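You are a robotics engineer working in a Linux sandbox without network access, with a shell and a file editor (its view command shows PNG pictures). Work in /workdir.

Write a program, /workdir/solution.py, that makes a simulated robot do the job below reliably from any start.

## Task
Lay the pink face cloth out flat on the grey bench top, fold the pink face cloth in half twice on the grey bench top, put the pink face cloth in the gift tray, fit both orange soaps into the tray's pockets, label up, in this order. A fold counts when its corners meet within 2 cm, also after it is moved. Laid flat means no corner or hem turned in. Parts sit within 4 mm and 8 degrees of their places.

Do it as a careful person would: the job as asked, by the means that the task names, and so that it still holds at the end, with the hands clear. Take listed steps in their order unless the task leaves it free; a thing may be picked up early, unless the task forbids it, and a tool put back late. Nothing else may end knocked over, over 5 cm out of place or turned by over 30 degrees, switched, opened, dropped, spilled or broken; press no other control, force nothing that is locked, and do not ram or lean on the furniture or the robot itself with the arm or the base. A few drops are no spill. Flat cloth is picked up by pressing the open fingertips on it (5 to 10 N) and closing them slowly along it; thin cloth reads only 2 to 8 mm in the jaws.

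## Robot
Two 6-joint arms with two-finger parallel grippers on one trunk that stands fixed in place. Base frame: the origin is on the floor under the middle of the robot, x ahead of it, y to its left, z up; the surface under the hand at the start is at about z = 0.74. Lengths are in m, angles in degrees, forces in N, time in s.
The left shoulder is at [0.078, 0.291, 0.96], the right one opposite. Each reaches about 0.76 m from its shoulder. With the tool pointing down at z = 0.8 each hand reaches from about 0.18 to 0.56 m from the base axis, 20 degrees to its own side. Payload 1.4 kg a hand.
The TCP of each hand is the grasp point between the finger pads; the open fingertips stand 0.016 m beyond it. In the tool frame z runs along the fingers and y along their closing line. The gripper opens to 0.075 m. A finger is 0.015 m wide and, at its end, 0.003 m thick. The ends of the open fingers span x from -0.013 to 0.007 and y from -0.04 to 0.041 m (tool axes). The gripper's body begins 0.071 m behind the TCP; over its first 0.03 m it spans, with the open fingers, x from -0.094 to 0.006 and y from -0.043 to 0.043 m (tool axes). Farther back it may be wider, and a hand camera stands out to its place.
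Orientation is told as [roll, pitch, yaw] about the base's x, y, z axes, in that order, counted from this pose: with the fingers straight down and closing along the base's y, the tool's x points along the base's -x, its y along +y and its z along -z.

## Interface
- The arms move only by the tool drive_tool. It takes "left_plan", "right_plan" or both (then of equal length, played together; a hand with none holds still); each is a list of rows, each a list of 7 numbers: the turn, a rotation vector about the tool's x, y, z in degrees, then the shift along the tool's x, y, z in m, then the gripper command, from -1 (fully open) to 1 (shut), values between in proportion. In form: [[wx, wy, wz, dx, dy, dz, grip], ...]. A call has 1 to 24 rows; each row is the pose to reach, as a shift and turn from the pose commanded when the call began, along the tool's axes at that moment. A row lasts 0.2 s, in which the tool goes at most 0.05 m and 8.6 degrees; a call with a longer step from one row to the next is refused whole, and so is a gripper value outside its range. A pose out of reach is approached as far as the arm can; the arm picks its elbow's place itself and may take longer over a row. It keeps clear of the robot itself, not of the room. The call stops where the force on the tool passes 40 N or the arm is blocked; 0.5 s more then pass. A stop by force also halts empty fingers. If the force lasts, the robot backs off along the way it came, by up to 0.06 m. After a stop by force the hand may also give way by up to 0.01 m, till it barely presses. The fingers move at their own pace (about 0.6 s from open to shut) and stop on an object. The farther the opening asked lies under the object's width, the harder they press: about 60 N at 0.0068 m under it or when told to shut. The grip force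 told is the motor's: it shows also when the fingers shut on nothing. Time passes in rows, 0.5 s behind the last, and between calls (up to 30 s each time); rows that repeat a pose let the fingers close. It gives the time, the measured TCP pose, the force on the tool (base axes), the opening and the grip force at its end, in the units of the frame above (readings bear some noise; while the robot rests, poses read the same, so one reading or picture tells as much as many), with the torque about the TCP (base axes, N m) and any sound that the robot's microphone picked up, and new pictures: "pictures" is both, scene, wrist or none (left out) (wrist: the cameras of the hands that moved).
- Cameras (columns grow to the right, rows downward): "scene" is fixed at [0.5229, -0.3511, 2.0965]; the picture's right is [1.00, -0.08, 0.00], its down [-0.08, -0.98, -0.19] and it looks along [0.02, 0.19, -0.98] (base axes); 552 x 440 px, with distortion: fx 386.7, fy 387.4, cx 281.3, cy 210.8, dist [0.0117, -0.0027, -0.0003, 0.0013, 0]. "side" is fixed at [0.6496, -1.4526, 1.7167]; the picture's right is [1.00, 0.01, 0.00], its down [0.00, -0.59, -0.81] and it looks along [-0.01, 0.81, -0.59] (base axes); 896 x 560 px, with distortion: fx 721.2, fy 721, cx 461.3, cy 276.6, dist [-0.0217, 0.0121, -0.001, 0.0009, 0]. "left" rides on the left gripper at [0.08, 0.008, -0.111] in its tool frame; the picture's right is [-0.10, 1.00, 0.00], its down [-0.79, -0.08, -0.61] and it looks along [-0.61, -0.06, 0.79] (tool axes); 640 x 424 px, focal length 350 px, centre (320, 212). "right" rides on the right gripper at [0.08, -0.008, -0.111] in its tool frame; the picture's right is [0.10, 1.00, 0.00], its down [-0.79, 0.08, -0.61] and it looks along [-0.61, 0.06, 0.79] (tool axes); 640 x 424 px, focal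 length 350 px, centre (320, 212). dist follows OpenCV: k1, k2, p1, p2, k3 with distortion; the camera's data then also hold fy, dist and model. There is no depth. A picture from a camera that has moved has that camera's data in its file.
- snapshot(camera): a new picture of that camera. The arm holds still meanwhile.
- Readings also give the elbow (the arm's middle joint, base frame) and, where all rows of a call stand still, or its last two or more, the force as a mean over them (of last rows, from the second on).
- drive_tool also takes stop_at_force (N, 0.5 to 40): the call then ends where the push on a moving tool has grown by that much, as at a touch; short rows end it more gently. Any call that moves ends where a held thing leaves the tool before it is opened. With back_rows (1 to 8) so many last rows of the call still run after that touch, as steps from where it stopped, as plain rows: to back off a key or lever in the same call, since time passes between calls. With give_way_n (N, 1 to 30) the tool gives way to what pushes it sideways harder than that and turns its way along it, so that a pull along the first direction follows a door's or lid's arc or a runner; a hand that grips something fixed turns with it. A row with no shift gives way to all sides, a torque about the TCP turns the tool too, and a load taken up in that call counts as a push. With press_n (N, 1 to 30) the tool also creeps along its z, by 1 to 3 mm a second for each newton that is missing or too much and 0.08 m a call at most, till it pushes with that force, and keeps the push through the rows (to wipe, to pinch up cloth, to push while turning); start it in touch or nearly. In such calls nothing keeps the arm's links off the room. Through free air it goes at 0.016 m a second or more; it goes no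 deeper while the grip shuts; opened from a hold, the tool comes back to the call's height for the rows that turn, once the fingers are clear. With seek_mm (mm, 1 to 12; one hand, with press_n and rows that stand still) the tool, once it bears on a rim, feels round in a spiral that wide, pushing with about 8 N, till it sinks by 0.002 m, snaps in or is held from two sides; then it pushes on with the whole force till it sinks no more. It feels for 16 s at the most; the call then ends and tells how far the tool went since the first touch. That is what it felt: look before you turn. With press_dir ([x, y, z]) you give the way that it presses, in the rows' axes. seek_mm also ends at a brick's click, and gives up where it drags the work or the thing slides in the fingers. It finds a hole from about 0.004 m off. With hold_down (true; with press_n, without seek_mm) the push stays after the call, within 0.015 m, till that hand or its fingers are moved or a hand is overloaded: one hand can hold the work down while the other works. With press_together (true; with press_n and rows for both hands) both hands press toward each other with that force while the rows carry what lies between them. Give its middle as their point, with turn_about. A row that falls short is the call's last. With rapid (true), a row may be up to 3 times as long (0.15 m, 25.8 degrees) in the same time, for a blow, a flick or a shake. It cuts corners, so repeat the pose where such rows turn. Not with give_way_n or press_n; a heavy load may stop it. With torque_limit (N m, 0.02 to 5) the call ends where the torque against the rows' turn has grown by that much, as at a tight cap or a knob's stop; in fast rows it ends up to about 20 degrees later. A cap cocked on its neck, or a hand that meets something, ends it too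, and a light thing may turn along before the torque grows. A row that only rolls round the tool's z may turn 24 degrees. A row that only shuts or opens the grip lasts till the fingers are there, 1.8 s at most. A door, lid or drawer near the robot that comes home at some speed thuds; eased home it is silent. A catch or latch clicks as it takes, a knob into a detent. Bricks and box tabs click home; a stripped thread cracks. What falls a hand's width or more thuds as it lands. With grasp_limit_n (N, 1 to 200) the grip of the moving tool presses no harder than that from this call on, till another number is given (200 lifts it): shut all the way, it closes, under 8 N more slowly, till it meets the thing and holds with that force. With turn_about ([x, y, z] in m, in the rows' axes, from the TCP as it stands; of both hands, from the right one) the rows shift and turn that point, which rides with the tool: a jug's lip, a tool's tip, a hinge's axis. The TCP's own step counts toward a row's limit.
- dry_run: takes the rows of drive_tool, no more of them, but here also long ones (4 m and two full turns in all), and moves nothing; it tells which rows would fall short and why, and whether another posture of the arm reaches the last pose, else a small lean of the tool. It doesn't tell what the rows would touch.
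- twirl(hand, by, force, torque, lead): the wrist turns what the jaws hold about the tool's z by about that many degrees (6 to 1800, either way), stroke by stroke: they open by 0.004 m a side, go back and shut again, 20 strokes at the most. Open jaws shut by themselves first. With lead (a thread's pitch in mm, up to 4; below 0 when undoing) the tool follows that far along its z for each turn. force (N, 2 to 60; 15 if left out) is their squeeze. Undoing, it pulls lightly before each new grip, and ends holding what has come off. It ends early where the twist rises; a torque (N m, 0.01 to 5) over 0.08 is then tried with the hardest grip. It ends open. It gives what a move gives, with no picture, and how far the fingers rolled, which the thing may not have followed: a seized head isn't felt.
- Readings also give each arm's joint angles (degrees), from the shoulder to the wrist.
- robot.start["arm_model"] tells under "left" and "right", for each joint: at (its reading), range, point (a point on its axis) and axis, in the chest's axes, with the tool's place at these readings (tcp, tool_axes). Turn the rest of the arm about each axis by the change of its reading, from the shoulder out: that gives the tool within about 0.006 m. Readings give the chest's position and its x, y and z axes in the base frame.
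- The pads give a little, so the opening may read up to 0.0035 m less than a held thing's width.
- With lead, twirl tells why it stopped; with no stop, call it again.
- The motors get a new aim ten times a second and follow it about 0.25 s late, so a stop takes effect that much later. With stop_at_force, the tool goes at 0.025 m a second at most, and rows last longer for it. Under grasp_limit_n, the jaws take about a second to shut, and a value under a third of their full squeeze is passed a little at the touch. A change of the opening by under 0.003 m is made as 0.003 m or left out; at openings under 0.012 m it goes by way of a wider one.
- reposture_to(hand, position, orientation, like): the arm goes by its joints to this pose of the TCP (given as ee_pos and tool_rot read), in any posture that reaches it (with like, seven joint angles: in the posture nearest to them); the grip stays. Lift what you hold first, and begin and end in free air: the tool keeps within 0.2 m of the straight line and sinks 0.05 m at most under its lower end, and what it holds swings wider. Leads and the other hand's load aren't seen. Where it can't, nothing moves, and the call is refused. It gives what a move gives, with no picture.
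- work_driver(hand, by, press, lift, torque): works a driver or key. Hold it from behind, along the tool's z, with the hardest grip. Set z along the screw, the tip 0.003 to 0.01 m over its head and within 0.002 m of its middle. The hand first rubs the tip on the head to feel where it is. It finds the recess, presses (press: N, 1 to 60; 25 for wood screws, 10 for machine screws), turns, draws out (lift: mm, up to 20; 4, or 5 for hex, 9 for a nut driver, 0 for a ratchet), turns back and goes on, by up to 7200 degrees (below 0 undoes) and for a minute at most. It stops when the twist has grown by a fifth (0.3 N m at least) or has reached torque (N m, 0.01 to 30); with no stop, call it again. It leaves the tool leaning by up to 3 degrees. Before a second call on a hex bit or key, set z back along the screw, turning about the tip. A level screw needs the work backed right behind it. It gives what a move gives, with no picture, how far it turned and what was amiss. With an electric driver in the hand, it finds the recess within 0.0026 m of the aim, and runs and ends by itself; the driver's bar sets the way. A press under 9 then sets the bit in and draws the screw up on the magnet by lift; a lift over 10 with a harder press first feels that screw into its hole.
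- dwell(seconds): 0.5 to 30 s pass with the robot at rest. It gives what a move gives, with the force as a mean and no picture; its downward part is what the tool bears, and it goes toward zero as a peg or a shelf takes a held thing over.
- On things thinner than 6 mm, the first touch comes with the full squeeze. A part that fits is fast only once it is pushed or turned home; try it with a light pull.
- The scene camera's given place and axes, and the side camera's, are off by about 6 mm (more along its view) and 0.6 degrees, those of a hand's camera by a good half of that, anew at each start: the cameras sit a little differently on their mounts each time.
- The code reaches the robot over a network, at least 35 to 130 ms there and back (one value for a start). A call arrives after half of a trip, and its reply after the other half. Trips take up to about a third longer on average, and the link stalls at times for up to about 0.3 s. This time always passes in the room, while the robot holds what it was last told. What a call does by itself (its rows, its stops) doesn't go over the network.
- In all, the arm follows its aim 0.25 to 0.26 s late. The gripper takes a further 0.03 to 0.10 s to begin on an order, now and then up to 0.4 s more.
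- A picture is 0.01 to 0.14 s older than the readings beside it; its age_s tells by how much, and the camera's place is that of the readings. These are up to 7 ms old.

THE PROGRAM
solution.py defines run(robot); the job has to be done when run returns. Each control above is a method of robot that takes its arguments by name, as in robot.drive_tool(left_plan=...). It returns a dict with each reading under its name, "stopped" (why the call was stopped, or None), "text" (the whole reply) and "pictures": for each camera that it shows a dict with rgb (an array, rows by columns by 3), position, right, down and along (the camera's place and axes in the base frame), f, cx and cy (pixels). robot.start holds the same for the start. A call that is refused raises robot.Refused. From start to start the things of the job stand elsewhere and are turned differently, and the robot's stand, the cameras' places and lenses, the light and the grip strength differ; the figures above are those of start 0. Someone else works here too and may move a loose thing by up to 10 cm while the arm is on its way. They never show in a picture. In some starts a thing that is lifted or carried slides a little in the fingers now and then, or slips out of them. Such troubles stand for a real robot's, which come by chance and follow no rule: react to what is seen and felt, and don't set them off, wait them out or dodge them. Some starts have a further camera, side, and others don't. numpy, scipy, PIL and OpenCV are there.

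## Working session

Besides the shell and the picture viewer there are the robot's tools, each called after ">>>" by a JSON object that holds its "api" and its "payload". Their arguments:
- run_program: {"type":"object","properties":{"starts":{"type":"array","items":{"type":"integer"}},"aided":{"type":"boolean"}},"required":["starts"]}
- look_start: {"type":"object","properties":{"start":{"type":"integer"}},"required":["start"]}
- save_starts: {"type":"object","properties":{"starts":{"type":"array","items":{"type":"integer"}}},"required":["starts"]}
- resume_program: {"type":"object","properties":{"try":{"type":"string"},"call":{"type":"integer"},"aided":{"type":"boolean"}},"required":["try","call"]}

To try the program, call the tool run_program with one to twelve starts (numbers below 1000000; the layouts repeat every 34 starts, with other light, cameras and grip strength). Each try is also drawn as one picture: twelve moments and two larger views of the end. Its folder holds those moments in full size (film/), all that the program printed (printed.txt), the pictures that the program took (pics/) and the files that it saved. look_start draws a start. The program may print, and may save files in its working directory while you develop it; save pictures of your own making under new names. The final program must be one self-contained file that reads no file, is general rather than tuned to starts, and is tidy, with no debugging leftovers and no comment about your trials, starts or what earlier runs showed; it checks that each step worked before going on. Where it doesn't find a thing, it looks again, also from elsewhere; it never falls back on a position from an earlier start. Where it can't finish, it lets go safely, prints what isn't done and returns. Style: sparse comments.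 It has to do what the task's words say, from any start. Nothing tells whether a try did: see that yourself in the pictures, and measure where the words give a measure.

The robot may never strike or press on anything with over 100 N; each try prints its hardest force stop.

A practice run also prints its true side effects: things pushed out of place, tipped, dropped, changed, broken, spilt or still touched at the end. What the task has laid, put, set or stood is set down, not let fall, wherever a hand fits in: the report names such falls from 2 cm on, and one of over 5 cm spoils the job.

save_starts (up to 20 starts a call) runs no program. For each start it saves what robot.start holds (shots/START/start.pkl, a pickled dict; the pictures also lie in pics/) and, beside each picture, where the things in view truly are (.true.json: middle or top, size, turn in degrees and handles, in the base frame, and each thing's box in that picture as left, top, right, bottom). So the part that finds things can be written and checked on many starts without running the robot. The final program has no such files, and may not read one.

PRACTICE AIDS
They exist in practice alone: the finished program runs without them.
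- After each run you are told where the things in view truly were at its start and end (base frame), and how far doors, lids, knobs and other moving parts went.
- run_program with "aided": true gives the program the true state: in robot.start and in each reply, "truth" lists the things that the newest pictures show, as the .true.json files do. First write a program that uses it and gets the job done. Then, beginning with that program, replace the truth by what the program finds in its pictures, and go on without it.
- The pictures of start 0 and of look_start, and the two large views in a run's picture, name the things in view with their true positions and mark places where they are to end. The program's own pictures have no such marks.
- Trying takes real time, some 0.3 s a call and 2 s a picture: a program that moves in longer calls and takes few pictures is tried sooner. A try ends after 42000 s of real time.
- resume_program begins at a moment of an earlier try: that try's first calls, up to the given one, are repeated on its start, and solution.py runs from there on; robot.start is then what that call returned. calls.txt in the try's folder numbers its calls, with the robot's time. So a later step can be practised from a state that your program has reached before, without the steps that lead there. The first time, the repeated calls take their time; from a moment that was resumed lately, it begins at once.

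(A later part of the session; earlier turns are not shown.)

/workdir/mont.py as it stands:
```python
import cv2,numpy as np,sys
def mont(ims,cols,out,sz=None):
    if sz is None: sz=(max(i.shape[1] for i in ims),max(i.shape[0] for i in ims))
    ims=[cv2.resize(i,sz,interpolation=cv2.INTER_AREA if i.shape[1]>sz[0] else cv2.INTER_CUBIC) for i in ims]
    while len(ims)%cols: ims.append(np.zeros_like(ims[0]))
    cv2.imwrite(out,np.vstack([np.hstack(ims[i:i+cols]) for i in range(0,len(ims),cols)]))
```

```bash
cd /workdir; cat src/b_vision.py src/d_things.py
```

```text
# ---------------------------------------------------------------- pictures

# Corners of a finger in the tool frame, y counted outward from its pad.
FINGER = np.array([[0.008, 0, 0.016], [0.008, 0.003, 0.016], [-0.013, 0, 0.016], [-0.013, 0.003, 0.016],
                   [0.007, 0.025, -0.05], [0.007, -0.001, -0.05], [-0.05, -0.001, -0.05],
                   [-0.04, 0.028, -0.05], [0.007, 0.025, -0.075]])
HOUSING = np.array([[x, y, z] for x in (0.006, -0.09) for y in (-0.046, 0.046) for z in (-0.056, -0.1)])


class View:
    """A picture with its camera, and its colours as measured against the grey bench."""

    def __init__(self, picture):
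        self.rgb = np.asarray(picture['rgb'], np.float32)
        self.at = np.array(picture['position'], float)
        u, _, vt = np.linalg.svd([picture['right'], picture['down'], picture['along']])
        self.axes = u @ vt
        self.K = np.array([[picture['f'], 0, picture['cx']],
                           [0, picture.get('fy') or picture['f'], picture['cy']], [0, 0, 1.0]])
        self.dist = np.array(np.zeros(5) if picture.get('dist') is None else picture['dist'], float)
        self.seen = np.ones(self.rgb.shape[:2], np.uint8)
        self.grey = None

    def pixels(self, points):
        c = (np.asarray(points, float) - self.at) @ self.axes.T
        depth = np.maximum(c[..., 2], 1e-3)
        x, y = c[..., 0] / depth, c[..., 1] / depth
        k1, k2, p1, p2, k3 = self.dist
        r2 = np.minimum(x * x + y * y, 2.0)
        g = 1 + r2 * (k1 + r2 * (k2 + r2 * k3))
        x, y = x * g + 2 * p1 * x * y + p2 * (r2 + 2 * x * x), y * g + p1 * (r2 + 2 * y * y) + 2 * p2 * x * y
        return np.stack([self.K[0, 0] * x + self.K[0, 2], self.K[1, 1] * y + self.K[1, 2]], -1)

    def hide(self, points):
        hull = cv2.convexHull(self.pixels(points).astype(np.int32))
        cv2.fillConvexPoly(self.seen, hull, 0)
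        cv2.polylines(self.seen, [hull], True, 0, 4)

    def hide_gripper(self, p, R, width):
        for part in [HOUSING] + [(FINGER + [0, width / 2, 0]) * [1, s, 1] for s in (1, -1)]:
            self.hide(p + part @ R.T)

    def hide_pink(self):
        r, g, b = cv2.split(cv2.blur(self.rgb, (5, 5)) / self.grey)
        pink = (r > 1.1 * g) & (g - b < 0.03 * g + 0.4 * (r - g))
        pink = cv2.morphologyEx(pink.astype(np.uint8), cv2.MORPH_OPEN, np.ones((7, 7), np.uint8))
        self.seen[cv2.dilate(pink, np.ones((9, 9), np.uint8)) > 0] = 0

    def mount_error(self, p, R, width):
        """How far the camera sits from its given place, in tool axes, going by the fingertips."""
        ends = p + np.array([[0.007, s * (width / 2 + 0.0016), TIP] for s in (1, -1)]) @ R.T
        grey = cv2.GaussianBlur(self.rgb.mean(2), (0, 0), 0.8)
        found = []
        for u, v in self.pixels(ends).astype(int):
            window = grey[v - 30:v + 40, u - 32:u + 33]
            dark, bright = np.percentile(window, (4, 60))
            labels = cv2.connectedComponents((window < (dark + bright) / 2).astype(np.uint8))[1]
            rows, columns = np.nonzero(labels == np.bincount(labels[-1], minlength=2)[1:].argmax() + 1)
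            if bright < 1.6 * dark or not len(rows) or rows.min() < 3:
                return None
            end = columns[rows < rows.min() + 3]
            if np.ptp(end) > 14:
                return None
            found.append([u - 32 + end.mean(), v - 30 + rows.min() - 0.5])
        fit = least_squares(lambda d: (self.pixels(ends - R @ d) - found).ravel(), np.zeros(3), x_scale=0.001)
        return fit.x if abs(fit.fun).max() < 4 and norm(fit.x) < 0.015 else None

    def balance(self, region=None):
        """Take the commonest nearly colourless tone as the bench's grey."""
        rgb = cv2.blur(self.rgb, (5, 5))
        use = (self.seen > 0) if region is None else region
        px = rgb[use & (rgb.max(2) < 250) & (rgb.min(2) > 45)][::3]
        ab = np.log(px[:, [0, 2]] / px[:, 1:2])
        plain = (ab[:, 0] < 0.12) & (abs(ab[:, 1] + 0.03) < 0.18) & (ab[:, 0] > -0.22)
        self.grey = np.median(px[plain], 0) if plain.sum() > 200 else np.full(3, 160.0)


class Patch:
    """A view redrawn from straight above on a level plane; columns run along x, rows along y."""

    def __init__(self, view, low, high, res, z=BENCH + 0.003):
        self.low, self.res = np.array(low, float), res
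        xs, ys = np.meshgrid(np.arange(low[0], high[0], res), np.arange(low[1], high[1], res))
        uv = view.pixels(np.stack([xs, ys, np.full_like(xs, z)], -1)).astype(np.float32)
        rgb = cv2.remap(view.rgb, uv, None, cv2.INTER_LINEAR, borderMode=cv2.BORDER_REPLICATE)
        self.seen = cv2.remap(view.seen, uv, None, cv2.INTER_NEAREST) > 0
        self.xy = np.stack([xs, ys], -1)
        rgb = cv2.GaussianBlur(rgb, (0, 0), 0.8)
        self.glare = rgb[..., 0] > 249
        rgb = rgb * (view.grey[1] / view.grey)
        self.light = rgb[..., 1] / view.grey[1]
        self.red = (rgb[..., 0] - rgb[..., 1]) / (rgb[..., 1] + 12)
        self.yellow = (rgb[..., 1] - rgb[..., 2]) / (rgb[..., 1] + 12)
        self.rgb = rgb  #DEV

    def place(self, px):
        return self.low + np.asarray(px, float) * self.res

    def pink(self):
        level = np.where(self.yellow < 0.03 + 0.4 * self.red, self.red, 0).astype(np.float32)
        size = int(0.03 / self.res) | 1
        smooth = cv2.blur(level, (size // 5 | 1, size // 5 | 1))
        peak = cv2.dilate(smooth, np.ones((size, size), np.uint8))
        # The cloth is the first thing to be overexposed, and then loses its colour.
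        mask = (level > np.clip(0.5 * peak, 0.06, 0.17)) | (self.glare & (self.yellow < 0.09))
        mask &= self.seen & (self.light > 0.2)
        return cv2.morphologyEx(mask.astype(np.uint8), cv2.MORPH_OPEN, np.ones((3, 3), np.uint8))

    def wood(self):
        return ramp(self.yellow, 0.08, 0.18) * ramp(self.red, -0.08, -0.02) * self.seen

    def mean_over(self, level, yaw, *boxes):
        """At each place, the mean level in boxes (x, y, half length, half width) turned by yaw."""
        half = int(max(math.hypot(abs(x) + a, abs(y) + b) for x, y, a, b in boxes) / self.res) + 2
        xy = np.stack(np.meshgrid(*[np.arange(-half, half + 1) * self.res] * 2), -1)
        u, v = xy @ heading(yaw), xy @ heading(yaw + 90)
        kernel = sum(np.clip(0.5 + np.minimum(a - abs(u - x), b - abs(v - y)) / self.res, 0, 1)
                     for x, y, a, b in boxes)
        return cv2.filter2D(level.astype(np.float32), -1, kernel / kernel.sum(), borderType=cv2.BORDER_CONSTANT)


def ramp(level, start, end):
    return np.clip((level - start) / (end - start), 0, 1)


def fit_line(points):
    middle = points.mean(0)
    return middle, np.linalg.svd(points - middle, full_matrices=False)[2][0]


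def crossing(a, b):
    return a[0] + a[1] * np.linalg.solve(np.c_[a[1], -b[1]], b[0] - a[0])[0]


class Corner:
    def __init__(self, index, xy, inward, angle):
        self.index, self.xy, self.inward, self.angle = index, xy, inward, angle


class Outline:
    """The cloth's silhouette: points 2 mm apart, anticlockwise, and its corners."""

    STEP = 0.002

    def __init__(self, points):
        if cv2.contourArea(points.astype(np.float32), True) < 0:
            points = points[::-1]
        points = sum(np.roll(points, k, 0) for k in range(-2, 3)) / 5
        ring = np.vstack([points, points[:1]])
        run = np.r_[0, np.cumsum(np.linalg.norm(np.diff(ring, axis=0), axis=1))]
        at = np.arange(0, run[-1], self.STEP)
        self.points = np.c_[np.interp(at, run, ring[:, 0]), np.interp(at, run, ring[:, 1])]
        m = cv2.moments((self.points * 1000).astype(np.float32))
        self.area = m['m00'] / 1e6
        self.centre = np.array([m['m10'], m['m01']]) / m['m00'] / 1000
        self.corners = self.find_corners()

    def stretch(self, a, b):
        return self.points[np.arange(a, b + 1) % len(self.points)]

    def find_corners(self):
        pts = self.points
        ahead = np.roll(pts, -14, 0) - np.roll(pts, -3, 0)
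        behind = np.roll(pts, 3, 0) - np.roll(pts, 14, 0)
        bend = wrap(np.degrees(np.arctan2(ahead[:, 1], ahead[:, 0]) - np.arctan2(behind[:, 1], behind[:, 0])))
        bend = sum(np.roll(bend, k) for k in range(-3, 4)) / 7
        peak = np.max([np.roll(bend, k) for k in range(-12, 13)], 0)
        corners = []
        for i in np.flatnonzero((bend >= peak) & (bend > 38)):
            inward = unit(unit(ahead[i]) - unit(behind[i]))
            near = self.stretch(i - 6, i + 6)
            k = int(np.argmin(near @ inward))
            corners.append(Corner(i + k - 6, near[k], inward, 180 - bend[i]))
        return corners

    def between(self, a, b):
        return self.stretch(a.index, a.index + (b.index - a.index) % len(self.points))

    def bulge(self, a, b):
        """How far the outline strays from the straight line from corner a on to corner b."""
        return float(abs((self.between(a, b) - a.xy) @ left_of(unit(b.xy - a.xy))).max())

    def quad(self):
        """The four crossings of the sides of the enclosing rectangle, each side fitted by itself."""
        box = cv2.boxPoints(cv2.minAreaRect((self.points * 1000).astype(np.float32))) / 1000
        if cv2.contourArea(box.astype(np.float32), True) < 0:
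            box = box[::-1]
        ends = [int(np.argmin(np.linalg.norm(self.points - c, axis=1))) for c in box]
        lines = []
        for a, b in zip(ends, ends[1:] + ends[:1]):
            side = self.stretch(a, a + (b - a) % len(self.points))
            lines.append(fit_line(side[len(side) // 10:len(side) - len(side) // 10]))
        return np.array([crossing(lines[i - 1], lines[i]) for i in range(4)])

    def is_like(self, other):
        return np.linalg.norm(self.points[::5, None] - other.points, axis=2).min(1).mean() < 0.005

    def is_flat(self):
        if self.area < 0.955 * CLOTH ** 2:
            return False
        quad = self.quad()
        sides = np.linalg.norm(quad - np.roll(quad, 1, 0), axis=1)
        cut = max(np.linalg.norm(self.points - c, axis=1).min() for c in quad)
        return sides.min() > 0.955 * CLOTH and cut < 0.011


def find_cloth(view):
    patch = Patch(view, (0.05, -0.85), (1.0, 0.95), 0.0015)
    mask = cv2.morphologyEx(patch.pink(), cv2.MORPH_CLOSE, np.ones((3, 3), np.uint8))
    contours = cv2.findContours(mask, cv2.RETR_EXTERNAL, cv2.CHAIN_APPROX_NONE)[0]
    best, most = None, 0.03
    for contour in contours:
        if 0.006 < cv2.contourArea(contour) * patch.res ** 2 < 1.4 * CLOTH ** 2:
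            inside = cv2.drawContours(np.zeros_like(mask), [contour], 0, 1, -1) > 0
            pinkness = np.percentile(patch.red[inside] - patch.yellow[inside], 80)
            if pinkness > most:
                best, most = contour, pinkness
    return None if best is None else Outline(patch.place(best[:, 0]))


def match_outline(view, points, xy, radius, search, z):
    """Where a hand camera sees the stretch of the outline round xy: the shift, or None."""
    res, half = 0.001, 1.5 * radius + search
    patch = Patch(view, xy - half, xy + half, res, BENCH + z)
    sample = np.where(patch.seen, 2.0 * patch.pink() - 1, 0)
    pad = int(search / res)
    drawn = np.zeros(np.add(sample.shape, 2 * pad), np.uint8)
    cv2.fillPoly(drawn, [np.round(((points - patch.low) / res + pad) * 8).astype(np.int32)], 1, shift=3)
    drawn = 2 * drawn.astype(np.float32) - 1
    shifts = (pad - np.stack(np.meshgrid(np.arange(2 * pad + 1), np.arange(2 * pad + 1)), -1)) * res
    shift = np.zeros(2)
    for spread in (max(radius, 0.8 * search), radius, radius):
        weight = np.exp(-((patch.xy - xy - shift) ** 2).sum(-1) / (2 * spread ** 2)) * patch.seen
        if (weight * (sample > 0)).sum() < 0.03 * weight.sum():
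            return None
        score = cv2.matchTemplate(drawn, (sample * weight / weight.sum()).astype(np.float32), cv2.TM_CCORR)
        best = np.unravel_index(np.argmax(score - 0.015 * (shifts ** 2).sum(-1) / search ** 2), score.shape)
        shift = shifts[best]
    DBG['match'] = round(float(score[best]), 2)  #DEV
    return shift if score[best] > 0.7 and abs(shift).max() < search else None



# ---------------------------------------------------------------- the tray and the soaps

# The tray's frame lies at the middle of its rim, x toward the pockets; a soap's at its centre, x lengthwise.
TRAY = np.array([0.134, 0.103, 0.032])
WALL, DIVIDER = 0.006, 0.069
BED = np.array([-0.031, 0, -0.027])
POCKETS = np.array([[0.1, 0.0462, -0.003], [0.1, -0.0462, -0.003]])
LIP, POCKET_DEPTH = np.array([0.022, 0.0277, 0]), 0.008
SOAP, ROUND, BAND = np.array([0.026, 0.02, 0.01]), 0.0018, 0.0143
CUBE = np.array([[x, y, z] for x in (1, -1) for y in (1, -1) for z in (1, -1)])
BRIGHT, WARM, WOODEN = np.array([[0.4, 0.4, 0.4], [1, 0, -1], [1, 1, -1]])


def level_pose(xy, z, yaw):
    return np.array([xy[0], xy[1], z]), rz(math.radians(yaw))


def points_of(pose, points):
    return pose[0] + np.asarray(points, float) @ pose[1].T


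def within(frame, pose):
    """A pose as told in another's frame."""
    return frame[1].T @ (pose[0] - frame[0]), frame[1].T @ pose[1]


def carried(frame, pose):
    return frame[0] + frame[1] @ pose[0], frame[1] @ pose[1]


def tray_edges():
    """Edges as (start, end, the way across them, the colour that is lost on crossing)."""
    x, y = TRAY[:2] - WALL / 2
    bars = [((-x, y, 0), (x, y, 0)), ((x, y, 0), (x, -y, 0)), ((x, -y, 0), (-x, -y, 0)),
            ((-x, -y, 0), (-x, y, 0)), ((DIVIDER, y, 0), (DIVIDER, -y, 0))]
    edges = []
    for a, b in np.array(bars):
        run = unit(b - a) * WALL
        for out in (np.cross(run, UP), np.cross(UP, run)):
            edges.append((a + run + out / 2, b - run + out / 2, out, WOODEN))
    for pocket, side in itertools.product(POCKETS, ((1, 0, 0), (-1, 0, 0), (0, 1, 0), (0, -1, 0))):
        middle, run = pocket + side * LIP, 0.9 * np.cross(side, UP) * LIP
        edges.append((middle - run, middle + run, -np.array(side), BRIGHT))
    return edges


def soap_edges(eye):
    """The edges of a soap that are seen from `eye`, a point in its frame."""
    x, y, z = np.eye(3)
    core, edges = SOAP - ROUND, []
    faces = [s * axis for axis in (z, y, x) for s in (1, -1)]
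    shown = [face @ eye > abs(face) @ SOAP + 0.05 * norm(eye) for face in faces]
    for i, face in enumerate(faces):
        for j, other in enumerate(faces):
            if not shown[i] or face @ other or shown[j] and i > 0:
                continue
            run, axis = np.cross(face, other), (face + other) * core
            out = unit(face + other) if shown[j] else unit(np.cross(run, eye - axis))
            middle, end = axis + ROUND * out * np.sign(out @ (face + other)), abs(run) @ core
            spans = [(-end, -BAND - 0.001), (BAND + 0.001, end)] if run @ x else [(-end, end)]
            if shown[j]:
                spans = [(0.002 - BAND, BAND - 0.002)] if run @ x else spans
            edges += [(middle + a * run, middle + b * run, other, BRIGHT if shown[j] else WARM) for a, b in spans]
        if shown[i] and not face @ x:
            run = np.cross(face, x) * core
            edges += [(face * SOAP + s * BAND * x - run, face * SOAP + s * BAND * x + run, -s * x, WARM)
                      for s in (1, -1)]
    return edges


def fit_edges(view, edges, pose, doubt, step, blurs):
    """Pull a pose, known to `doubt` (shifts, turns), onto the picture's edges: (share of them found, pose)."""
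    rows = [(a + f * (b - a), unit(b - a), unit(out), colour) for a, b, out, colour in edges
            for f in np.linspace(0, 1, int(norm(b - a) / step) + 2)]
    points, tangents, outs, colours = map(np.array, zip(*rows))
    image = cv2.GaussianBlur(view.rgb / view.grey.astype(np.float32), (0, 0), 0.7)
    prior = np.diag(1 / np.r_[doubt[:3], np.radians(doubt[3:])] ** 2)
    x = np.zeros(6)

    def moved(x):
        return pose[0] + x[:3], turn_of(x[3:]) @ pose[1]

    def project(x, offset=0):
        return view.pixels(points_of(moved(x), points + offset))

    def drops(at, normal, offsets):
        uv = (at[:, None] + offsets[:, None] * normal[:, None]).astype(np.float32)
        gap = (1.2 * normal[:, None]).astype(np.float32)
        before, after = (cv2.remap(image, uv + s * gap, None, cv2.INTER_LINEAR) for s in (-1, 1))
        seen = np.minimum(*(cv2.remap(view.seen, uv + 2 * s * gap, None, cv2.INTER_NEAREST) for s in (-1, 1)))
        return np.maximum(((before - after) * colours[:, None]).sum(-1), 0) * seen, seen

    for blur in blurs:
        at = project(x)
        normal = (project(x, 1e-3 * tangents) - at)[:, ::-1] * [1, -1]
        normal *= np.sign((normal * (project(x, 1e-3 * outs) - at)).sum(1, keepdims=True))
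        normal /= np.linalg.norm(normal, axis=1, keepdims=True) + 1e-9
        offsets = np.arange(-2 * blur - 1, 2 * blur + 1.1, 0.5)
        pull = drops(at, normal, offsets)[0] ** 3 * np.exp(-0.5 * (offsets / blur) ** 2)
        shift = pull @ offsets / (pull.sum(1) + 1e-9)
        weight = np.minimum(np.cbrt(pull.max(1)) / 0.15, 1) ** 2 / (blur ** 2 + 2 * shift ** 2) / 4
        J = np.stack([((project(x + d) - at) * normal).sum(1) / 1e-4 for d in 1e-4 * np.eye(6)], 1)
        x += np.linalg.solve(J.T * weight @ J + prior, J.T @ (weight * shift) * 1.3 - prior @ x)
    drop, seen = drops(project(x), normal, np.zeros(1))
    return float(np.minimum(drop / 0.12, 1).sum() / max(seen.sum(), 0.25 * len(seen))), moved(x)


def fit_tray(view, pose, doubt, blurs=(8, 6, 5, 4, 3, 3, 2, 2, 1.5, 1.5, 1.5)):
    return fit_edges(view, tray_edges(), pose, doubt, 0.003, blurs)


def fit_soap(view, pose, doubt, blurs=(8, 6, 5, 4, 3, 3, 2, 2)):
    for stage in (blurs, (2, 1.5, 1.5, 1.5)):
        edges = soap_edges(pose[1].T @ (view.at - pose[0]))
        if not edges:
            return 0.0, pose
        score, pose = fit_edges(view, edges, pose, doubt, 0.0012, stage)
    return score, pose


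def best_of(fits):
    return max(fits, key=lambda fit: fit[0])


def rough_tray(view, low, high, yaws):
    """The place and yaw, but for a half turn, at which the tray's outline best fits the wood in view."""
    patch = Patch(view, low, high, 0.004, BENCH + 0.02)
    wood, (a, b) = (2 * patch.wood() - 1) * patch.seen * (1 - patch.pink()), TRAY[:2]
    margin = [(s * (a + 0.02), 0, 0.015, b) for s in (1, -1)] + [(0, s * (b + 0.02), a, 0.015) for s in (1, -1)]
    scores = np.array([patch.mean_over(wood, yaw, (0, 0, a, b)) - 0.5 * patch.mean_over(wood, yaw, *margin)
                       for yaw in yaws])
    k, row, column = np.unravel_index(scores.argmax(), scores.shape)
    DBG['rough'] = round(float(scores.max()), 2)  #DEV
    return (patch.xy[row, column], yaws[k]) if scores.max() > 0.2 else None


def find_tray(view):
    """The tray's pose in a fixed camera's picture, or None."""
    rough = rough_tray(view, (0.05, -0.85), (1.0, 0.75), np.arange(0, 180, 5))
    if rough is None:
        return None
    score, pose = best_of(fit_tray(view, level_pose(rough[0], BENCH + TRAY[2], rough[1] + flip),
                                   (0.02, 0.02, 0.005, 0.3, 0.3, 5), (4, 3, 3, 2, 2, 1.5, 1.5))
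                          for flip in (0, 180))
    DBG['tray'] = DBG['rough'], score  #DEV
    return pose if score > 0.35 else None


def sight_tray(view, guess):
    """The tray's full pose in a hand camera's picture, or None."""
    doubt = (0.02, 0.02, 0.012, 4, 4, 5)
    fits = [fit_tray(view, guess, doubt)]
    if fits[0][0] < 0.85:
        rough = rough_tray(view, guess[0][:2] - 0.3, guess[0][:2] + 0.3,
                           bearing(guess[1][:, 0]) + np.arange(-30, 31, 5))
        for dx, dy in [(0, 0), (1, 0), (-1, 0), (0, 1), (0, -1), (1, 1), (1, -1), (-1, 1), (-1, -1)] if rough else []:
            start = level_pose(rough[0] + 0.011 * np.array([dx, dy]), BENCH + TRAY[2], rough[1])
            fits.append(fit_tray(view, start, doubt, (14, 12, 10, 8, 8, 6, 6, 5, 4, 3, 3, 2, 2, 1.5, 1.5)))
    score, pose = best_of(fits)
    DBG['tray'] = [round(f[0], 2) for f in fits]  #DEV
    return pose if score > 0.62 else None


def sight_soap(view, guess, spread=0.008):
    """The full pose of a soap that lies about at `guess`, or None."""
    doubt = (0.01, 0.01, 0.008, 4, 4, 10)
    offsets = [(0, 0, 0), (1, 0, 0), (-1, 0, 0), (0, 1, 0), (0, -1, 0), (0, 0, 1), (0, 0, -1)]
    fits = [fit_soap(view, (guess[0] + spread * np.array(offset), guess[1]), doubt) for offset in offsets]
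    score, pose = best_of(fits)
    DBG['soap'] = [round(f[0], 2) for f in fits]  #DEV
    return pose if score > 0.6 else None


def find_soaps(view, low=(0.1, -0.7), high=(0.78, 0.6), z=BENCH + 0.014):
    """Rough poses of the soaps that lie label up, the clearest first."""
    patch = Patch(view, low, high, 0.002, z + SOAP[2])
    orange = ramp(patch.red + patch.yellow, 0, 0.9) * patch.seen
    green = ramp(patch.red, 0, -0.4) * (patch.yellow > -0.02) * patch.seen
    middle, half, yaws, scores = (SOAP[0] + BAND) / 2, (SOAP[0] - BAND) / 2, np.arange(0, 180, 10), []
    for yaw in yaws:
        ends = np.minimum(*(patch.mean_over(orange, yaw, (s * middle, 0, half, SOAP[1])) for s in (1, -1)))
        band = patch.mean_over(orange, yaw, (0, 0, BAND - 0.003, SOAP[1]))
        stripe = np.maximum(*(patch.mean_over(green, yaw, (0, s * 0.015, 0.012, 0.005)) for s in (1, -1)))
        scores.append(np.maximum(ends - band, 0) * (0.25 + ramp(stripe, 0.02, 0.3)))
    scores = np.array(scores)
    best, found = scores.max(0), []
    while best.max() > max(0.08, 0.25 * scores.max()) and len(found) < 2:
        spot = np.unravel_index(best.argmax(), best.shape)
        DBG.setdefault('soaps', []).append(round(float(best.max()), 2))  #DEV
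        found.append(level_pose(patch.xy[spot], z, yaws[scores[:, spot[0], spot[1]].argmax()]))
        best[np.linalg.norm(patch.xy - patch.xy[spot], axis=2) < 0.055] = 0
    DBG.setdefault('soaps', []).append(round(float(best.max()), 2))  #DEV
    return found


DBG = {}  #DEV
```

```bash
cd /workdir; cat src/f_soap.py src/z_dev.py keys.py src/x14.py src/x15.py src/x17.py; cat tr.sh sm.sh seg.sh
```

```text
# ---------------------------------------------------------------- the soaps

def seat_of(tray, pocket, flip=0, lift=0.0):
    """The pose of a soap in a pocket, or `lift` above that."""
    return carried(tray, (POCKETS[pocket] + UP * (SOAP[2] - POCKET_DEPTH + lift), rz(math.radians(90 + flip))))


def hand_for(soap, held):
    """The hand's pose that puts a soap, `held` so in its frame, at a pose."""
    R = soap[1] @ held[1].T
    return soap[0] - R @ held[0], R


def misfit(soap, tray, pocket):
    """How a soap lies off its seat: the shift in the tray's axes, the yaw and the tilt."""
    p, R = within(seat_of(tray, pocket), soap)
    return p, wrap(bearing(R[:, 0]), 180), math.degrees(math.acos(min(R[2, 2], 1)))


class Soaps:
    def __init__(self, rig):
        self.rig = rig
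        self.seated = set()

    def is_placed(self, soap, tray):
        return any(norm(misfit(soap, tray, k)[0][:2]) < 0.04 for k in self.seated)

    def survey(self):
        tray = self.rig.search(find_tray, 'the tray')
        soaps = self.rig.search(lambda view: [s for s in find_soaps(view) if not self.is_placed(s, tray)], 'a soap')
        log('SURVEY', NOW[0], tray[0], round(bearing(tray[1][:, 0])), [s[0] for s in soaps], DBG); DBG.clear()  #DEV
        return tray, soaps

    def plan(self, soap, tray):
        """Hand, hold, pocket and flip with which the hand reaches both the soap and its seat."""
        def strain(hand, p, R):
            out = np.r_[unit(p[:2] - base_of(hand)[:2]), 0]
            if not reaches(hand, p, R):
                return math.inf
            return 5 * sum(not reaches(hand, p + k * out + z * UP, R)
                           for k, z in ((-0.01, -0.01), (-0.025, 0), (0.015, 0.02), (0.03, 0.04)))

        plans = []
        for hand, yaw, pitch in itertools.product(HANDS, (90, -90, 0, 180), range(-36, 41, 4)):
            R = tool(yaw, pitch)
            held = within((-TIP * R[:, 2] + 0.009 * abs(R[2, 0]) * UP, R), (np.zeros(3), np.eye(3)))
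            cost = 0.6 * abs(pitch) + 6 * (yaw % 180 == 0) + strain(hand, *hand_for(soap, held))
            for pocket, flip in itertools.product({0, 1} - self.seated, (0, 180)) if cost < math.inf else ():
                plans.append((cost + strain(hand, *hand_for(seat_of(tray, pocket, flip), held)),
                              hand, held, pocket, flip))
        plans = [p for p in plans if p[0] < math.inf]
        return min(plans, key=lambda p: p[0])[1:] if plans else None

    def reach(self, hand, soap, held, lift=0.0):
        p, R = hand_for(soap, held)
        end = tips(p, R)
        return leaning(hand, end[:2], end[2] - BENCH + lift, R)

    def bring(self, hand, pose, step=0.012, within=0.001):
        """Go to a pose with care and take a picture there."""
        done = self.rig.move({hand: [(*pose, None)]}, step=step, hold=1)
        self.rig.settle([hand], within, 3)
        self.rig.stay([hand], pictures='wrist')
        dev_show(self.rig, hand, 'bring')  #DEV
        return done

    def look_for(self, hand, soap, tray):
        """The soap nearest to where one is expected, as the hand's camera sees it, or None."""
        view, xy = self.rig.hand_view(hand), soap[0][:2]
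        rough = sorted(find_soaps(view, xy - 0.17, xy + 0.17, soap[0][2]), key=lambda s: norm(s[0] - soap[0]))
        for guess in rough + [soap]:
            found = sight_soap(view, guess)
            log('  soap', guess[0], DBG, None if found is None else dev_pose(found)); DBG.clear()  #DEV
            if found is not None and not self.is_placed(found, tray):
                flip = 180 * (found[1][:, 0] @ soap[1][:, 0] < 0)
                return found[0], found[1] @ rz(math.radians(flip))
        return None

    def take(self, hand, soap, held, tray):
        """Grip a soap and lift it; returns how it then lies in the hand and where it lay, or None."""
        rig = self.rig
        size = 2 * abs(held[1][1]) @ SOAP
        rig.travel({hand: self.reach(hand, soap, held, 0.11)}, size + 0.018,
                   then={hand: [(*self.reach(hand, soap, held, 0.075), None)]}, hold=1, pictures='wrist')
        for look in range(4):
            seen = self.look_for(hand, soap, tray)
            if seen is None:
                return None
            soap, moved = seen, norm(seen[0] - soap[0])
            if look and moved < 0.008:
                break
            self.bring(hand, self.reach(hand, soap, held, 0.06 if moved > 0.06 else 0.026), 0.02, 0.002)
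        self.bring(hand, self.reach(hand, soap, held), 0.008, 0.002)
        log('  at soap', dev_pose(within(rig.pose(hand), sight_soap(rig.hand_view(hand), soap) or soap)), 'want', dev_pose(held), DBG); DBG.clear()  #DEV
        rig.grip([hand], 0.0, hold=3, grasp_limit_n=20)
        dev_show(rig, hand, 'grip')  #DEV
        if abs(rig.width(hand) - size) > 0.006:
            return None
        rig.move({hand: [(*self.reach(hand, soap, held, 0.056), None)]}, step=0.014, hold=1, pictures='wrist')
        held = self.in_hand(hand, rig.hand_view(hand), held)
        return held and (held, soap)

    def in_hand(self, hand, view, held):
        """How the soap now lies in the hand; None if it is gone."""
        if self.rig.width(hand) < 0.03:
            return None
        pose = self.rig.pose(hand)
        seen = sight_soap(view, carried(pose, held), 0.005)
        log('  held', None if seen is None else dev_pose(within(pose, seen)), DBG); DBG.clear()  #DEV
        return held if seen is None else within(pose, seen)

    def take_stock(self, hand, held, tray):
        """How the soap lies in the hand and where the tray is, by the last picture; None if either is lost."""
        view = self.rig.hand_view(hand)
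        held = self.in_hand(hand, view, held)
        if held is None:
            return None
        view.hide(points_of(carried(self.rig.pose(hand), held), CUBE * (SOAP + 0.001)))
        tray = sight_tray(view, tray)
        log('  tray', None if tray is None else dev_pose(tray), DBG); DBG.clear()  #DEV
        return tray and (held, tray)

    def set_in(self, hand, held, tray, pocket, flip):
        """Steer the held soap over the pocket by sight and circle it in; returns the tray's pose, or None."""
        rig = self.rig

        def at(xy, height):
            p, R = seat_of(tray, pocket, flip, POCKET_DEPTH + height)
            return self.reach(hand, (p + np.r_[xy, 0], R), held)

        if not rig.travel({hand: at((0, 0), 0.037)}, hold=1, pictures='wrist'):
            return None
        looks, pushes, pushed = 0, 0, False
        while pushes < 6 and looks < 8:
            stock = self.take_stock(hand, held, tray)
            if stock is None:
                return None
            held, tray = stock
            soap = carried(rig.pose(hand), held)
            off, yaw, tilt = misfit(soap, tray, pocket)
            log(f'  MISFIT {off * 1000} {yaw:.1f} {tilt:.1f} | {dev_misfit()}')  #DEV
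            bias = 0.002 * bool(pushes) * heading(120 * pushes)
            looks += 1
            if pushed and off[2] < POCKET_DEPTH - 0.0028 and abs(off[:2]).max() < 0.0035:
                rig.grip([hand], rig.width(hand) + 0.009, hold=2)
                rig.move({hand: [(*self.reach(hand, soap, held, 0.035), None)]}, step=0.01, hold=1, pictures='wrist')
                return tray
            if pushed:
                rig.move({hand: [(*at(bias, 0.012), None)]}, step=0.01)
                looks, pushes, pushed = 0, pushes + 1, False
            elif (off[2] < POCKET_DEPTH + 0.01 and abs(yaw) < 2 + 0.5 * looks
                  and norm(soap[0][:2] - seat_of(tray, pocket)[0][:2] - bias) < 0.001 + 0.0004 * looks):
                radii = np.array([0, 2, 3, 4, 4, 5, 5, 6, 6, 7, 7, 7, 6, 5, 4, 2, 0]) / 1000
                rig.move({hand: [(*at(bias + r * heading(51 * k), -0.003 - 0.0005 * k), None)
                                 for k, r in enumerate(radii)]}, step=0.007, hold=1, pictures='wrist')
                dev_show(rig, hand, 'lower')  #DEV
                looks, pushed = 0, True
                continue
            self.bring(hand, at(bias, 0.02 if norm(off[:2]) > 0.015 else 0.006))
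        return None

    def put_back(self, hand, held, soap):
        rig = self.rig
        rig.rise([hand], 0.09)
        rig.travel({hand: self.reach(hand, soap, held, 0.05)})
        rig.move({hand: [(*self.reach(hand, soap, held, -0.002), None)]}, step=0.01, hold=1)
        rig.grip([hand], rig.width(hand) + 0.015, hold=2)

    def is_seated(self, hand, tray, pocket):
        view = self.rig.hand_view(hand)
        soap, tray = sight_soap(view, seat_of(tray, pocket), 0.004), sight_tray(view, tray)
        if soap is None or tray is None:
            log('  SEATED?', DBG); DBG.clear()  #DEV
            return False
        off, yaw, tilt = misfit(soap, tray, pocket)
        log(f'  SEATED {off * 1000} {yaw:.1f} {tilt:.1f} | {dev_misfit()}', DBG); DBG.clear()  #DEV
        return abs(off).max() < 0.004 and abs(yaw) < 6 and tilt < 6

    def move_one(self, soap, tray, hand, held, pocket, flip):
        log('PLAN', hand, dev_pose(held), pocket, flip)  #DEV
        taken = self.take(hand, soap, held, tray)
        if taken:
            tray = self.set_in(hand, taken[0], tray, pocket, flip)
            if tray and self.is_seated(hand, tray, pocket):
                self.seated.add(pocket)
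            elif self.rig.width(hand) > 0.03 and self.rig.squeeze(hand) > 3:
                self.put_back(hand, *taken)

    def fill(self):
        for _ in range(VAR.get('soap_attempts', 8)):
            tray, soaps = self.survey()
            for soap in soaps:
                plan = self.plan(soap, tray)
                if plan:
                    self.move_one(soap, tray, *plan)
                    break
            if len(self.seated) == 2:
                return
        raise Failed(f'{2 - len(self.seated)} of the soaps not seated')
import time, traceback
np.set_printoptions(precision=3, suppress=True, linewidth=220)
LOG = open('log.txt', 'w'); T0 = time.time(); TRUTH = {}; NOW = [0]; VAR = {}
def log(*a): print(*a, file=LOG, flush=True)
def dev_reply(r):
    NOW[0] = r.get('time_s', NOW[0])
    soaps = []
    for t in r.get('truth') or []:
        TRUTH[t['name']] = t
        if 'guest soap' in t['name']: soaps.append(t)
    if soaps: TRUTH['soaps'] = soaps
    extra = [l for l in r['text'].split('\n') if l.startswith(('stopped', 'left hand', 'right hand', 'sound', 'heard'))]
    if extra: log('  |', str(extra)[:230])
def dev_show(rig, hands, tag):
    for h in ([hands] if isinstance(hands, str) else hands):
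        p, R = rig.pose(h); L = rig.reply
        log(f"  {tag:7s} t={L['time_s']:.0f} {h[0]} p={p} e={((p - rig.arms[h].goal[0]) * 1000).round(1)} rot={np.round(L[h + '_tool_rot'])} F={np.round(L.get(h + '_mean force', L[h + '_wrist_force']))} w={L[h + '_width']} ff={L[h + '_finger_force']}")
def dev_side(rig):
    try: dev_reply(rig.robot.snapshot(camera='side'))
    except Exception: pass
def dev_outline(o):
    c = TRUTH.get('pink face cloth'); s = ''
    if c:
        oc = np.array(c['own_corners']); s = f"open={c['lies_open']} top={c['top_z']} oc={oc.round(3).tolist()}"
    log(f"LOOK t={NOW[0]:.0f}/{time.time() - T0:.0f} area={o.area / CLOTH ** 2:.2f} angles={[round(k.angle) for k in o.corners]} {s}")
def dev_gaps(tag, u, v):
    c = TRUTH.get('pink face cloth')
    if not c: return
    oc = np.array(c['own_corners']); B = np.array([u, v])
    log('GAPS', tag, ' '.join(f"{i}-{j}:{((B @ (oc[i, :2] - oc[j, :2])) * 1000).round().astype(int).tolist()}" for i, j in ((1, 0), (2, 3), (0, 3), (1, 2))), 'z', ((oc[:, 2] - BENCH) * 1000).round().astype(int).tolist(), 'max', round(1000 * max(norm(a[:2] - b[:2]) for a in oc for b in oc)))
def which(robot):
    k = np.array(robot.start['pictures']['scene']['position'])
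    return min(KEYS, key=lambda i: np.linalg.norm(KEYS[i] - k))

def dev_pose(pose): return f"{(pose[0] * 1000).round(1)} {Rot.from_matrix(pose[1]).as_euler('xyz', degrees=True).round(1)}".replace('  ', ' ')
def dev_misfit():
    t = TRUTH.get('wooden gift tray')
    if not t: return ''
    tray = level_pose(t['centre'], 0.772, t['yaw'])
    fits = [(misfit(level_pose(s['centre'], s['centre'][2], s['yaw']), tray, k), s['tilt']) for s in TRUTH.get('soaps', []) for k in (0, 1)]
    return ' '.join(f"true {(f[0][0] * 1000).round(1)} {f[0][1]:.0f} {f[1]}" for f in fits if norm(f[0][0][:2]) < 0.04) + f" tray {t['centre'][:2]} {t['yaw']}"

def dev_resync(rig):
    for h in HANDS:
        R = tool(55 * SIGN[h]); p = over((0.21, 0.53 * SIGN[h]), 0.17, R)
        rig.reply = rig.robot.reposture_to(hand=h, position=p.tolist(), orientation=Rot.from_matrix(R @ DOWN).as_euler('xyz', degrees=True).tolist())
        rig.arms[h].sent = rig.arms[h].goal = (p, R)
def true_pairs(u, v):
    """fold 1: {hand: top - bottom}"""
    oc = np.array(TRUTH['pink face cloth']['own_corners']); k = np.argsort(-oc[:, :2] @ v); out = {}
    for h, pair in zip(HANDS, (k[:2], k[2:])):
        b, t = pair[np.argsort(oc[pair, 2])]; out[h] = (t, b)
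    return out
def dev_state(tag, u, v):
    c = TRUTH['pink face cloth']; oc = np.array(c['own_corners']); B = np.array([u, v]); P = VAR.get('pairs')
    if not P: return
    r = lambda a: np.round(np.asarray(a) * 1000).astype(int).tolist()
    A, Bq, C, D = P['right'][1], P['right'][0], P['left'][0], P['left'][1]
    d = lambda i, j: r(B @ (oc[i, :2] - oc[j, :2]))
    far = norm(oc[A, :2] - oc[D, :2]) > 0.15
    log('ST', tag, f"B-A{d(Bq, A)} C-D{d(C, D)}" if far else f"B{d(Bq, A)} C{d(C, A)} D{d(D, A)} max={round(1000 * max(norm(a[:2] - b[:2]) for a in oc for b in oc))}",
        'z', r(oc[[A, Bq, C, D], 2] - BENCH), 'A', r(B @ oc[A, :2]), *(['D', r(B @ oc[D, :2])] if far else []), 'top', r(c['top_z'] - BENCH), f't={NOW[0]:.0f}')
    SHOTS.append((NOW[0], tag, oc[[A, Bq, C, D]].tolist())); __import__('json').dump(SHOTS, open('shots.json', 'w'))
SHOTS = []
dev_gaps = dev_state
def dev_track(tag, job, u, v):
    """own corners (ordered as at the flat look) and fingertips, in u, v"""
    oc = np.array(TRUTH['pink face cloth']['own_corners'])[VAR['order']]; B = np.array([u, v])
    r = lambda a: np.round(np.asarray(a) * 1000).astype(int).tolist()
    f = lambda p: r(np.r_[B @ p[:2], p[2] - BENCH])
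    log('TR', tag, 'L tip', f(tips(*job.rig.pose('left'))), 'C', f(oc[0]), 'D', f(oc[3]), 'sh', r(B @ job.shift['left']), '| R tip', f(tips(*job.rig.pose('right'))), 'B', f(oc[1]), 'A', f(oc[2]), 'sh', r(B @ job.shift['right']), 'top', r(TRUTH['pink face cloth']['top_z'] - BENCH))
def dev_order(quad):
    oc = np.array(TRUTH['pink face cloth']['own_corners'])[:, :2]
    VAR['order'] = k = [int(np.argmin(np.linalg.norm((oc - oc.mean(0)) - (q - quad.mean(0)), axis=1))) for q in quad]
    VAR['pairs'] = dict(left=(k[0], k[3]), right=(k[1], k[2]))
def dev_bite(job, spots, u, v):
    job.rig.stay(HANDS, pictures='wrist'); dev_reply(job.rig.robot.snapshot(camera='scene')); dev_track('pinch', job, u, v)
    oc = np.array(TRUTH['pink face cloth']['own_corners'])[VAR['order']]
    log('BITE', *[f"{h[0]} gauged {(s.at - s.mark) @ u * 1000:.0f} true {265 - (oc[j, :2] - oc[i, :2]) @ u * 1000:.0f}" for (h, s), (i, j) in zip(spots.items(), ((0, 3), (1, 2)))])
KEYS= {0: [0.5229, -0.3511, 2.0965], 1: [0.714, -0.3639, 2.1057], 2: [0.797, -0.1178, 2.093], 3: [0.4942, 0.3049, 2.0258], 4: [0.6223, -0.3479, 2.1127], 5: [0.4034, -0.0348, 2.1077], 6: [0.5946, 0.2754, 2.0359], 7: [0.5277, 0.2607, 2.0621], 8: [0.7397, -0.2101, 2.1163], 9: [0.6429, -0.1826, 2.1044], 10: [0.7607, 0.1437, 2.0873], 11: [0.8035, 0.1129, 2.0745], 12: [0.7441, -0.4067, 2.0466], 13: [0.3264, -0.0575, 2.0821], 14: [0.7221, 0.1651, 2.0787], 15: [0.4911, -0.2925, 2.0989], 16: [0.6945, -0.3607, 2.138], 17: [0.5243, -0.3061, 2.1474], 18: [0.1679, 0.4354, 2.1281], 19: [0.8094, 0.187, 2.0704], 20: [0.43, -0.2379, 2.1285], 21: [0.7866, 0.2136, 2.0382], 22: [0.6829, 0.2871, 2.0397], 23: [0.7053, 0.2442, 2.0534], 24: [0.7151, 0.3512, 2.0177], 25: [0.1763, 0.2641, 2.0189], 26: [0.6223, 0.2111, 2.0816], 27: [0.5901, 0.2713, 2.0471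], 28: [0.7445, -0.4944, 2.0152], 29: [0.3325, 0.0525, 2.1316], 30: [0.454, 0.0749, 2.1238], 31: [0.2004, -0.1664, 2.0695], 32: [0.5699, -0.2863, 2.107], 33: [0.4721, 0.2937, 2.0472]}

def defaults():
    VAR.update(k=1, attempts=10, corner=15, soap_attempts=3, looks=5,
               o=0.0, past=0.0, slide=0.115, top=0.145, topx=-0.04, push1=5.0, step1=0.003, most=0.7, d1=0.027, s1=0.022, least=14, h1=0.024, shut=0.0012,
               skew=0.0, keep=1.0, lay=((0.06, [(0.045, 0.018), (0.028, 0.004)]), (0.03, [(0.008, 0)]), (0.02, [(0, 0)])), d2=0.032, s2=0.055, step2=0.007, least2=0, h2=0.03, out2=20, past2=0.005, u2=0.0, push2=5.0,
               d3=0.036, lean3=17, s3=0.055, push3=5.0, down=[(0.14,0.15),(0.135,0.12),(0.09,0.09),(0.045,0.055),(0.01,0.028),(0,0.017)])
def views(job, o, u, v, corners, tag, ws=((90,0,0,0.06),(90,-28,0,0.07))):
    rig=job.rig
    for k,(yaw,pitch,lean,z) in enumerate(ws):
        turns={h:tool(bearing(u)-SIGN[h]*yaw,pitch,-SIGN[h]*lean) for h in corners}
        ps=job.paths({h:[(c,z)] for h,c in corners.items()},turns)
        rig.travel({h:p[0][:2] for h,p in ps.items()},SPAN,hold=2,pictures='wrist')
    dev_state(tag,u,v)
def after_stow(job):
    o=job.look(); a=bearing(job.tray[0]-base_of('right'))+35; w=heading(a+wrap(bearing(job.tray[1][:,0])-a,90)); dev_state('stow',-left_of(w),w)
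    d=o.centre-points_of(job.tray,BED)[:2]; log('off centre',(d@-left_of(w)).round(3),(d@w).round(3)); return o,norm(d)
def run(robot):
    try: main(robot)
    except Exception: log('  | EXC',traceback.format_exc()[-600:])

STARTS=[2,3,12,19,22,26,5,9,10,8,4,33]
def main(robot):
    dev_reply(robot.start); n=which(robot); i=STARTS.index(n) if n in STARTS else 0; defaults()
    V=dict(out1=[0,25][i%2], d1=[0.02,0.02,0.026][i%3], lean1=[5,8,4][i%3], s2=[0.03,0.05][i//2%2], out2=[0,25][i//6], lean2=[9,12][i%2], d3=[0.036,0.045][i%2], lean3=[17,14][i%2], s3=[0.04,0.062][i//3%2])
    VAR.update(V); log('VAR',V)
    rig=Rig(robot); job=Cloth(rig)
    for _ in range(3):
        VAR['pairs']=None
        o=job.spread(); q,u,v=job.frame_of(o)
        job.first_fold(o); o=job.look()
        if o.area<0.58*CLOTH**2: break
    else: return
    q,u,v=job.frame_of(o); VAR['pairs']=true_pairs(u,v); dev_state('fold1',u,v)
    for _ in range(3):
        job.second_fold(o); o=job.look(); dev_state('fold2',u,v)
        if o.area<0.34*CLOTH**2: break
    else: return
    q,u,v=job.frame_of(o)
    views(job,o,u,v,dict(right=q[2]),'views',((90,30,0,0.04),(90,0,0,0.05),(110,-10,25,0.06)))
    for _ in range(3):
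        job.stow(o); o,d=after_stow(job)
        if d<0.1: break
def pat(job,o,hand,at,u,v,tag):
    R=job.steady(hand,(at,bearing(u),0))[0]; rig=job.rig
    rig.travel({hand:job.paths({hand:[(at,0.08)]},{hand:R})[hand][0][:2]},0.0)
    job.carry({hand:[(at,0.012)]},{hand:R},0.012,hold=2,pictures='wrist'); dev_track(tag+' down',job,u,v)
    job.carry({hand:[(at,0.08)]},{hand:R},0.012,hold=1,pictures='wrist'); dev_track(tag+' up',job,u,v)
def main(robot):
    dev_reply(robot.start); defaults()
    rig=Rig(robot); dev_resync(rig); job=Cloth(rig)
    o=job.look(); q,u,v=job.frame_of(o); P=VAR['pairs']=true_pairs(u,v); VAR['order']=[P['left'][0],P['right'][0],P['right'][1],P['left'][1]]; dev_state('fold1',u,v)
    job.second_fold(o)
    o=job.look(); dev_state('fold2',u,v); q,u,v=job.frame_of(o)
    pat(job,o,'left',q[3]-0.03*u-0.018*v,u,v,'far')
    pat(job,o,'left',q[0]+0.025*u-0.03*v,u,v,'near'); dev_state('pat',u,v)
grep -v "${V:-carry}" runs/$1*/log.txt | grep -v "^LOOK" | cut -c1-200 | tr -d ',' | sed 's/R tip \[[0-9]* -5[0-9 ]*\]//; s/L tip \[[0-9]* 5[0-9][0-9] [0-9 ]*\]//; s/ sh \[[-0-9 ]*\]//g'; ls runs/$1*/pics | grep "left.png\|right.png" | tr '\n' ' ' | sed 's/.png//g; s/_left/l/g; s/_right/r/g'
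r=$1; shift
for n in "$@"; do echo == $n $(grep -h "^LOOK\|^PULL\|^LAY" runs/${r}_start$n/log.txt | sed 's/LOOK t=\([0-9]*\).*area=\([0-9.]*\).*/\2/; s/PULL.*/P/; s/LAY \(.\).*/L\1/' | tr '\n' ' '); grep -h "^VAR\|^ST \|  |\|None\|Failed\|off centre\|^NOTE${X}" runs/${r}_start$n/log.txt | grep -v "^ST views" | sed 's/np.float64//g' | tr -d "'" | cut -c1-${W:-170}; done
r=$1; a=$2; b=$3; shift 3
for n in "$@"; do echo == $n; awk "/^$a/{f=1} /^$b/{f=0} f" runs/${r}_start$n/log.txt | grep -v "^LOOK\|^$a" | grep -v "${V:-carry}" | sed 's/np.float64//g; s/  */ /g; s/\. / /g; s/\.\]/]/g; s/\[ /[/g' | tr -d "'" | cut -c1-${W:-130}; done
```

```bash
cd /workdir; sh tr.sh 021; cat pv.py cr.py
```

```text
ST fold1 B-A[11 7] C-D[-4 1] z [3 14 20 4] A [445 -7] D [450 261] top 25 t=103
FOLD2
  sight left [1. 1.] [0. 0.] 0.97
  sight left [2. 2.] [1. 1.] 0.97
  touch   t=113 l p=[0.391 0.272 0.759] e=[ 0.2 -0.7 -0.7] rot=[-9. -6.  2.] F=[ 2. -1.  9.] w=0.0455 ff=0.0
  sight left [1. 0.] [3. 3.] 0.96
  gauge l in=0.5 side=-0.8 level=6.5
  pinch   t=117 l p=[0.391 0.26  0.757] e=[-0.1  5.8  1. ] rot=[-25.  -6.   5.] F=[-1.  3. 10.] w=0.0065 ff=17.0
TR pinch L tip [400 234 3] C [446 253 12] D [443 236 3] |  B [458 13 14] A [447 7 3] top 25
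TR top L tip [402 131 93] C [449 137 102] D [437 147 83] |  B [458 10 14] A [446 5 3] top 118
TR lay L tip [400 77 63] C [447 79 71] D [436 94 54] |  B [458 10 14] A [446 5 3] top 100
  sight left [-1. 18.] [4. 3.] 0.97
TR lay L tip [399 66 32] C [446 70 40] D [432 86 32] |  B [458 10 14] A [446 4 3] top 69
  sight left [-2. -2.] [ 3. 21.] 0.96
TR lay L tip [400 43 29] C [448 47 37] D [437 57 34] |  B [457 10 14] A [445 3 3] top 67
  sight left [ 3. -4.] [ 1. 19.] 0.99
TR placed L tip [404 31 30] C [451 35 38] D [440 46 35] |  B [457 2 14] A [446 -5 3] top 67
TR open L tip [407 8 52] C [448 -8 20] D [442 25 32] |  B [457 2 10] A [446 -5 3] top 48
ST fold2 B[11 7] C[2 -3] D[-4 30] max=34 z [3 10 20 32] A [446 -5] top 48 t=139
TR far down L tip [428 107 13] C [448 -20 21] D [443 12 32] |  B [458 -13 11] A [446 -19 3] top 49
TR far up L tip [426 109 77] C [448 -21 21] D [443 12 32] |  B [457 -13 10] A [446 -19 3] top 47
TR near down L tip [349 98 14] C [448 -20 21] D [443 12 32] |  B [457 -13 10] A [446 -19 3] top 49
TR near up L tip [347 99 78] C [448 -21 21] D [443 12 32] |  B [457 -13 10] A [446 -19 3] top 45
ST pat B[11 6] C[2 -2] D[-3 31] max=34 z [3 10 21 32] A [446 -19] top 45 t=153
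108l 113l 115l 118l 122l 124l 130l 133l 137l 139l 148l 150l 155l 157l import sys,glob,cv2
from mont import mont
d=glob.glob('runs/'+sys.argv[1]+'*')[0]; cols=int(sys.argv[2]); w=int(sys.argv[3])
fs=[]
for a in sys.argv[4:]: fs+=sorted(glob.glob(d+'/pics/'+a+'*.png')) or sorted(glob.glob(d+'/'+a+'*.png')) or sorted(glob.glob(d+'/'+a+'*.jpg'))
ims=[]
for f in fs:
    im=cv2.imread(f); cv2.putText(im,f.split('/')[-1][:-4],(5,22),0,0.7,(0,0,255),2); ims.append(im)
mont(ims,cols,'v/m0.png',(w,int(w*ims[0].shape[0]/ims[0].shape[1]))); print(len(ims))
import sys,glob,cv2
from mont import mont
d=glob.glob('runs/'+sys.argv[1]+'*')[0]; ims=[]
for h in sys.argv[2].split(','):
    for a in sys.argv[3:]:
        im=cv2.imread(f'{d}/pics/{a}_{h}.png')[40:320,190:450].copy(); cv2.putText(im,a+h[0],(5,18),0,0.55,(0,0,255),2); ims.append(im)
mont(ims,min(len(sys.argv[3:]),8),'v/m0.png',(234,252))
```

```bash
cd /workdir; python3 pv.py 021_start4 3 560 115 118 122 124 130 133 137 139 148
```

```text
9
```

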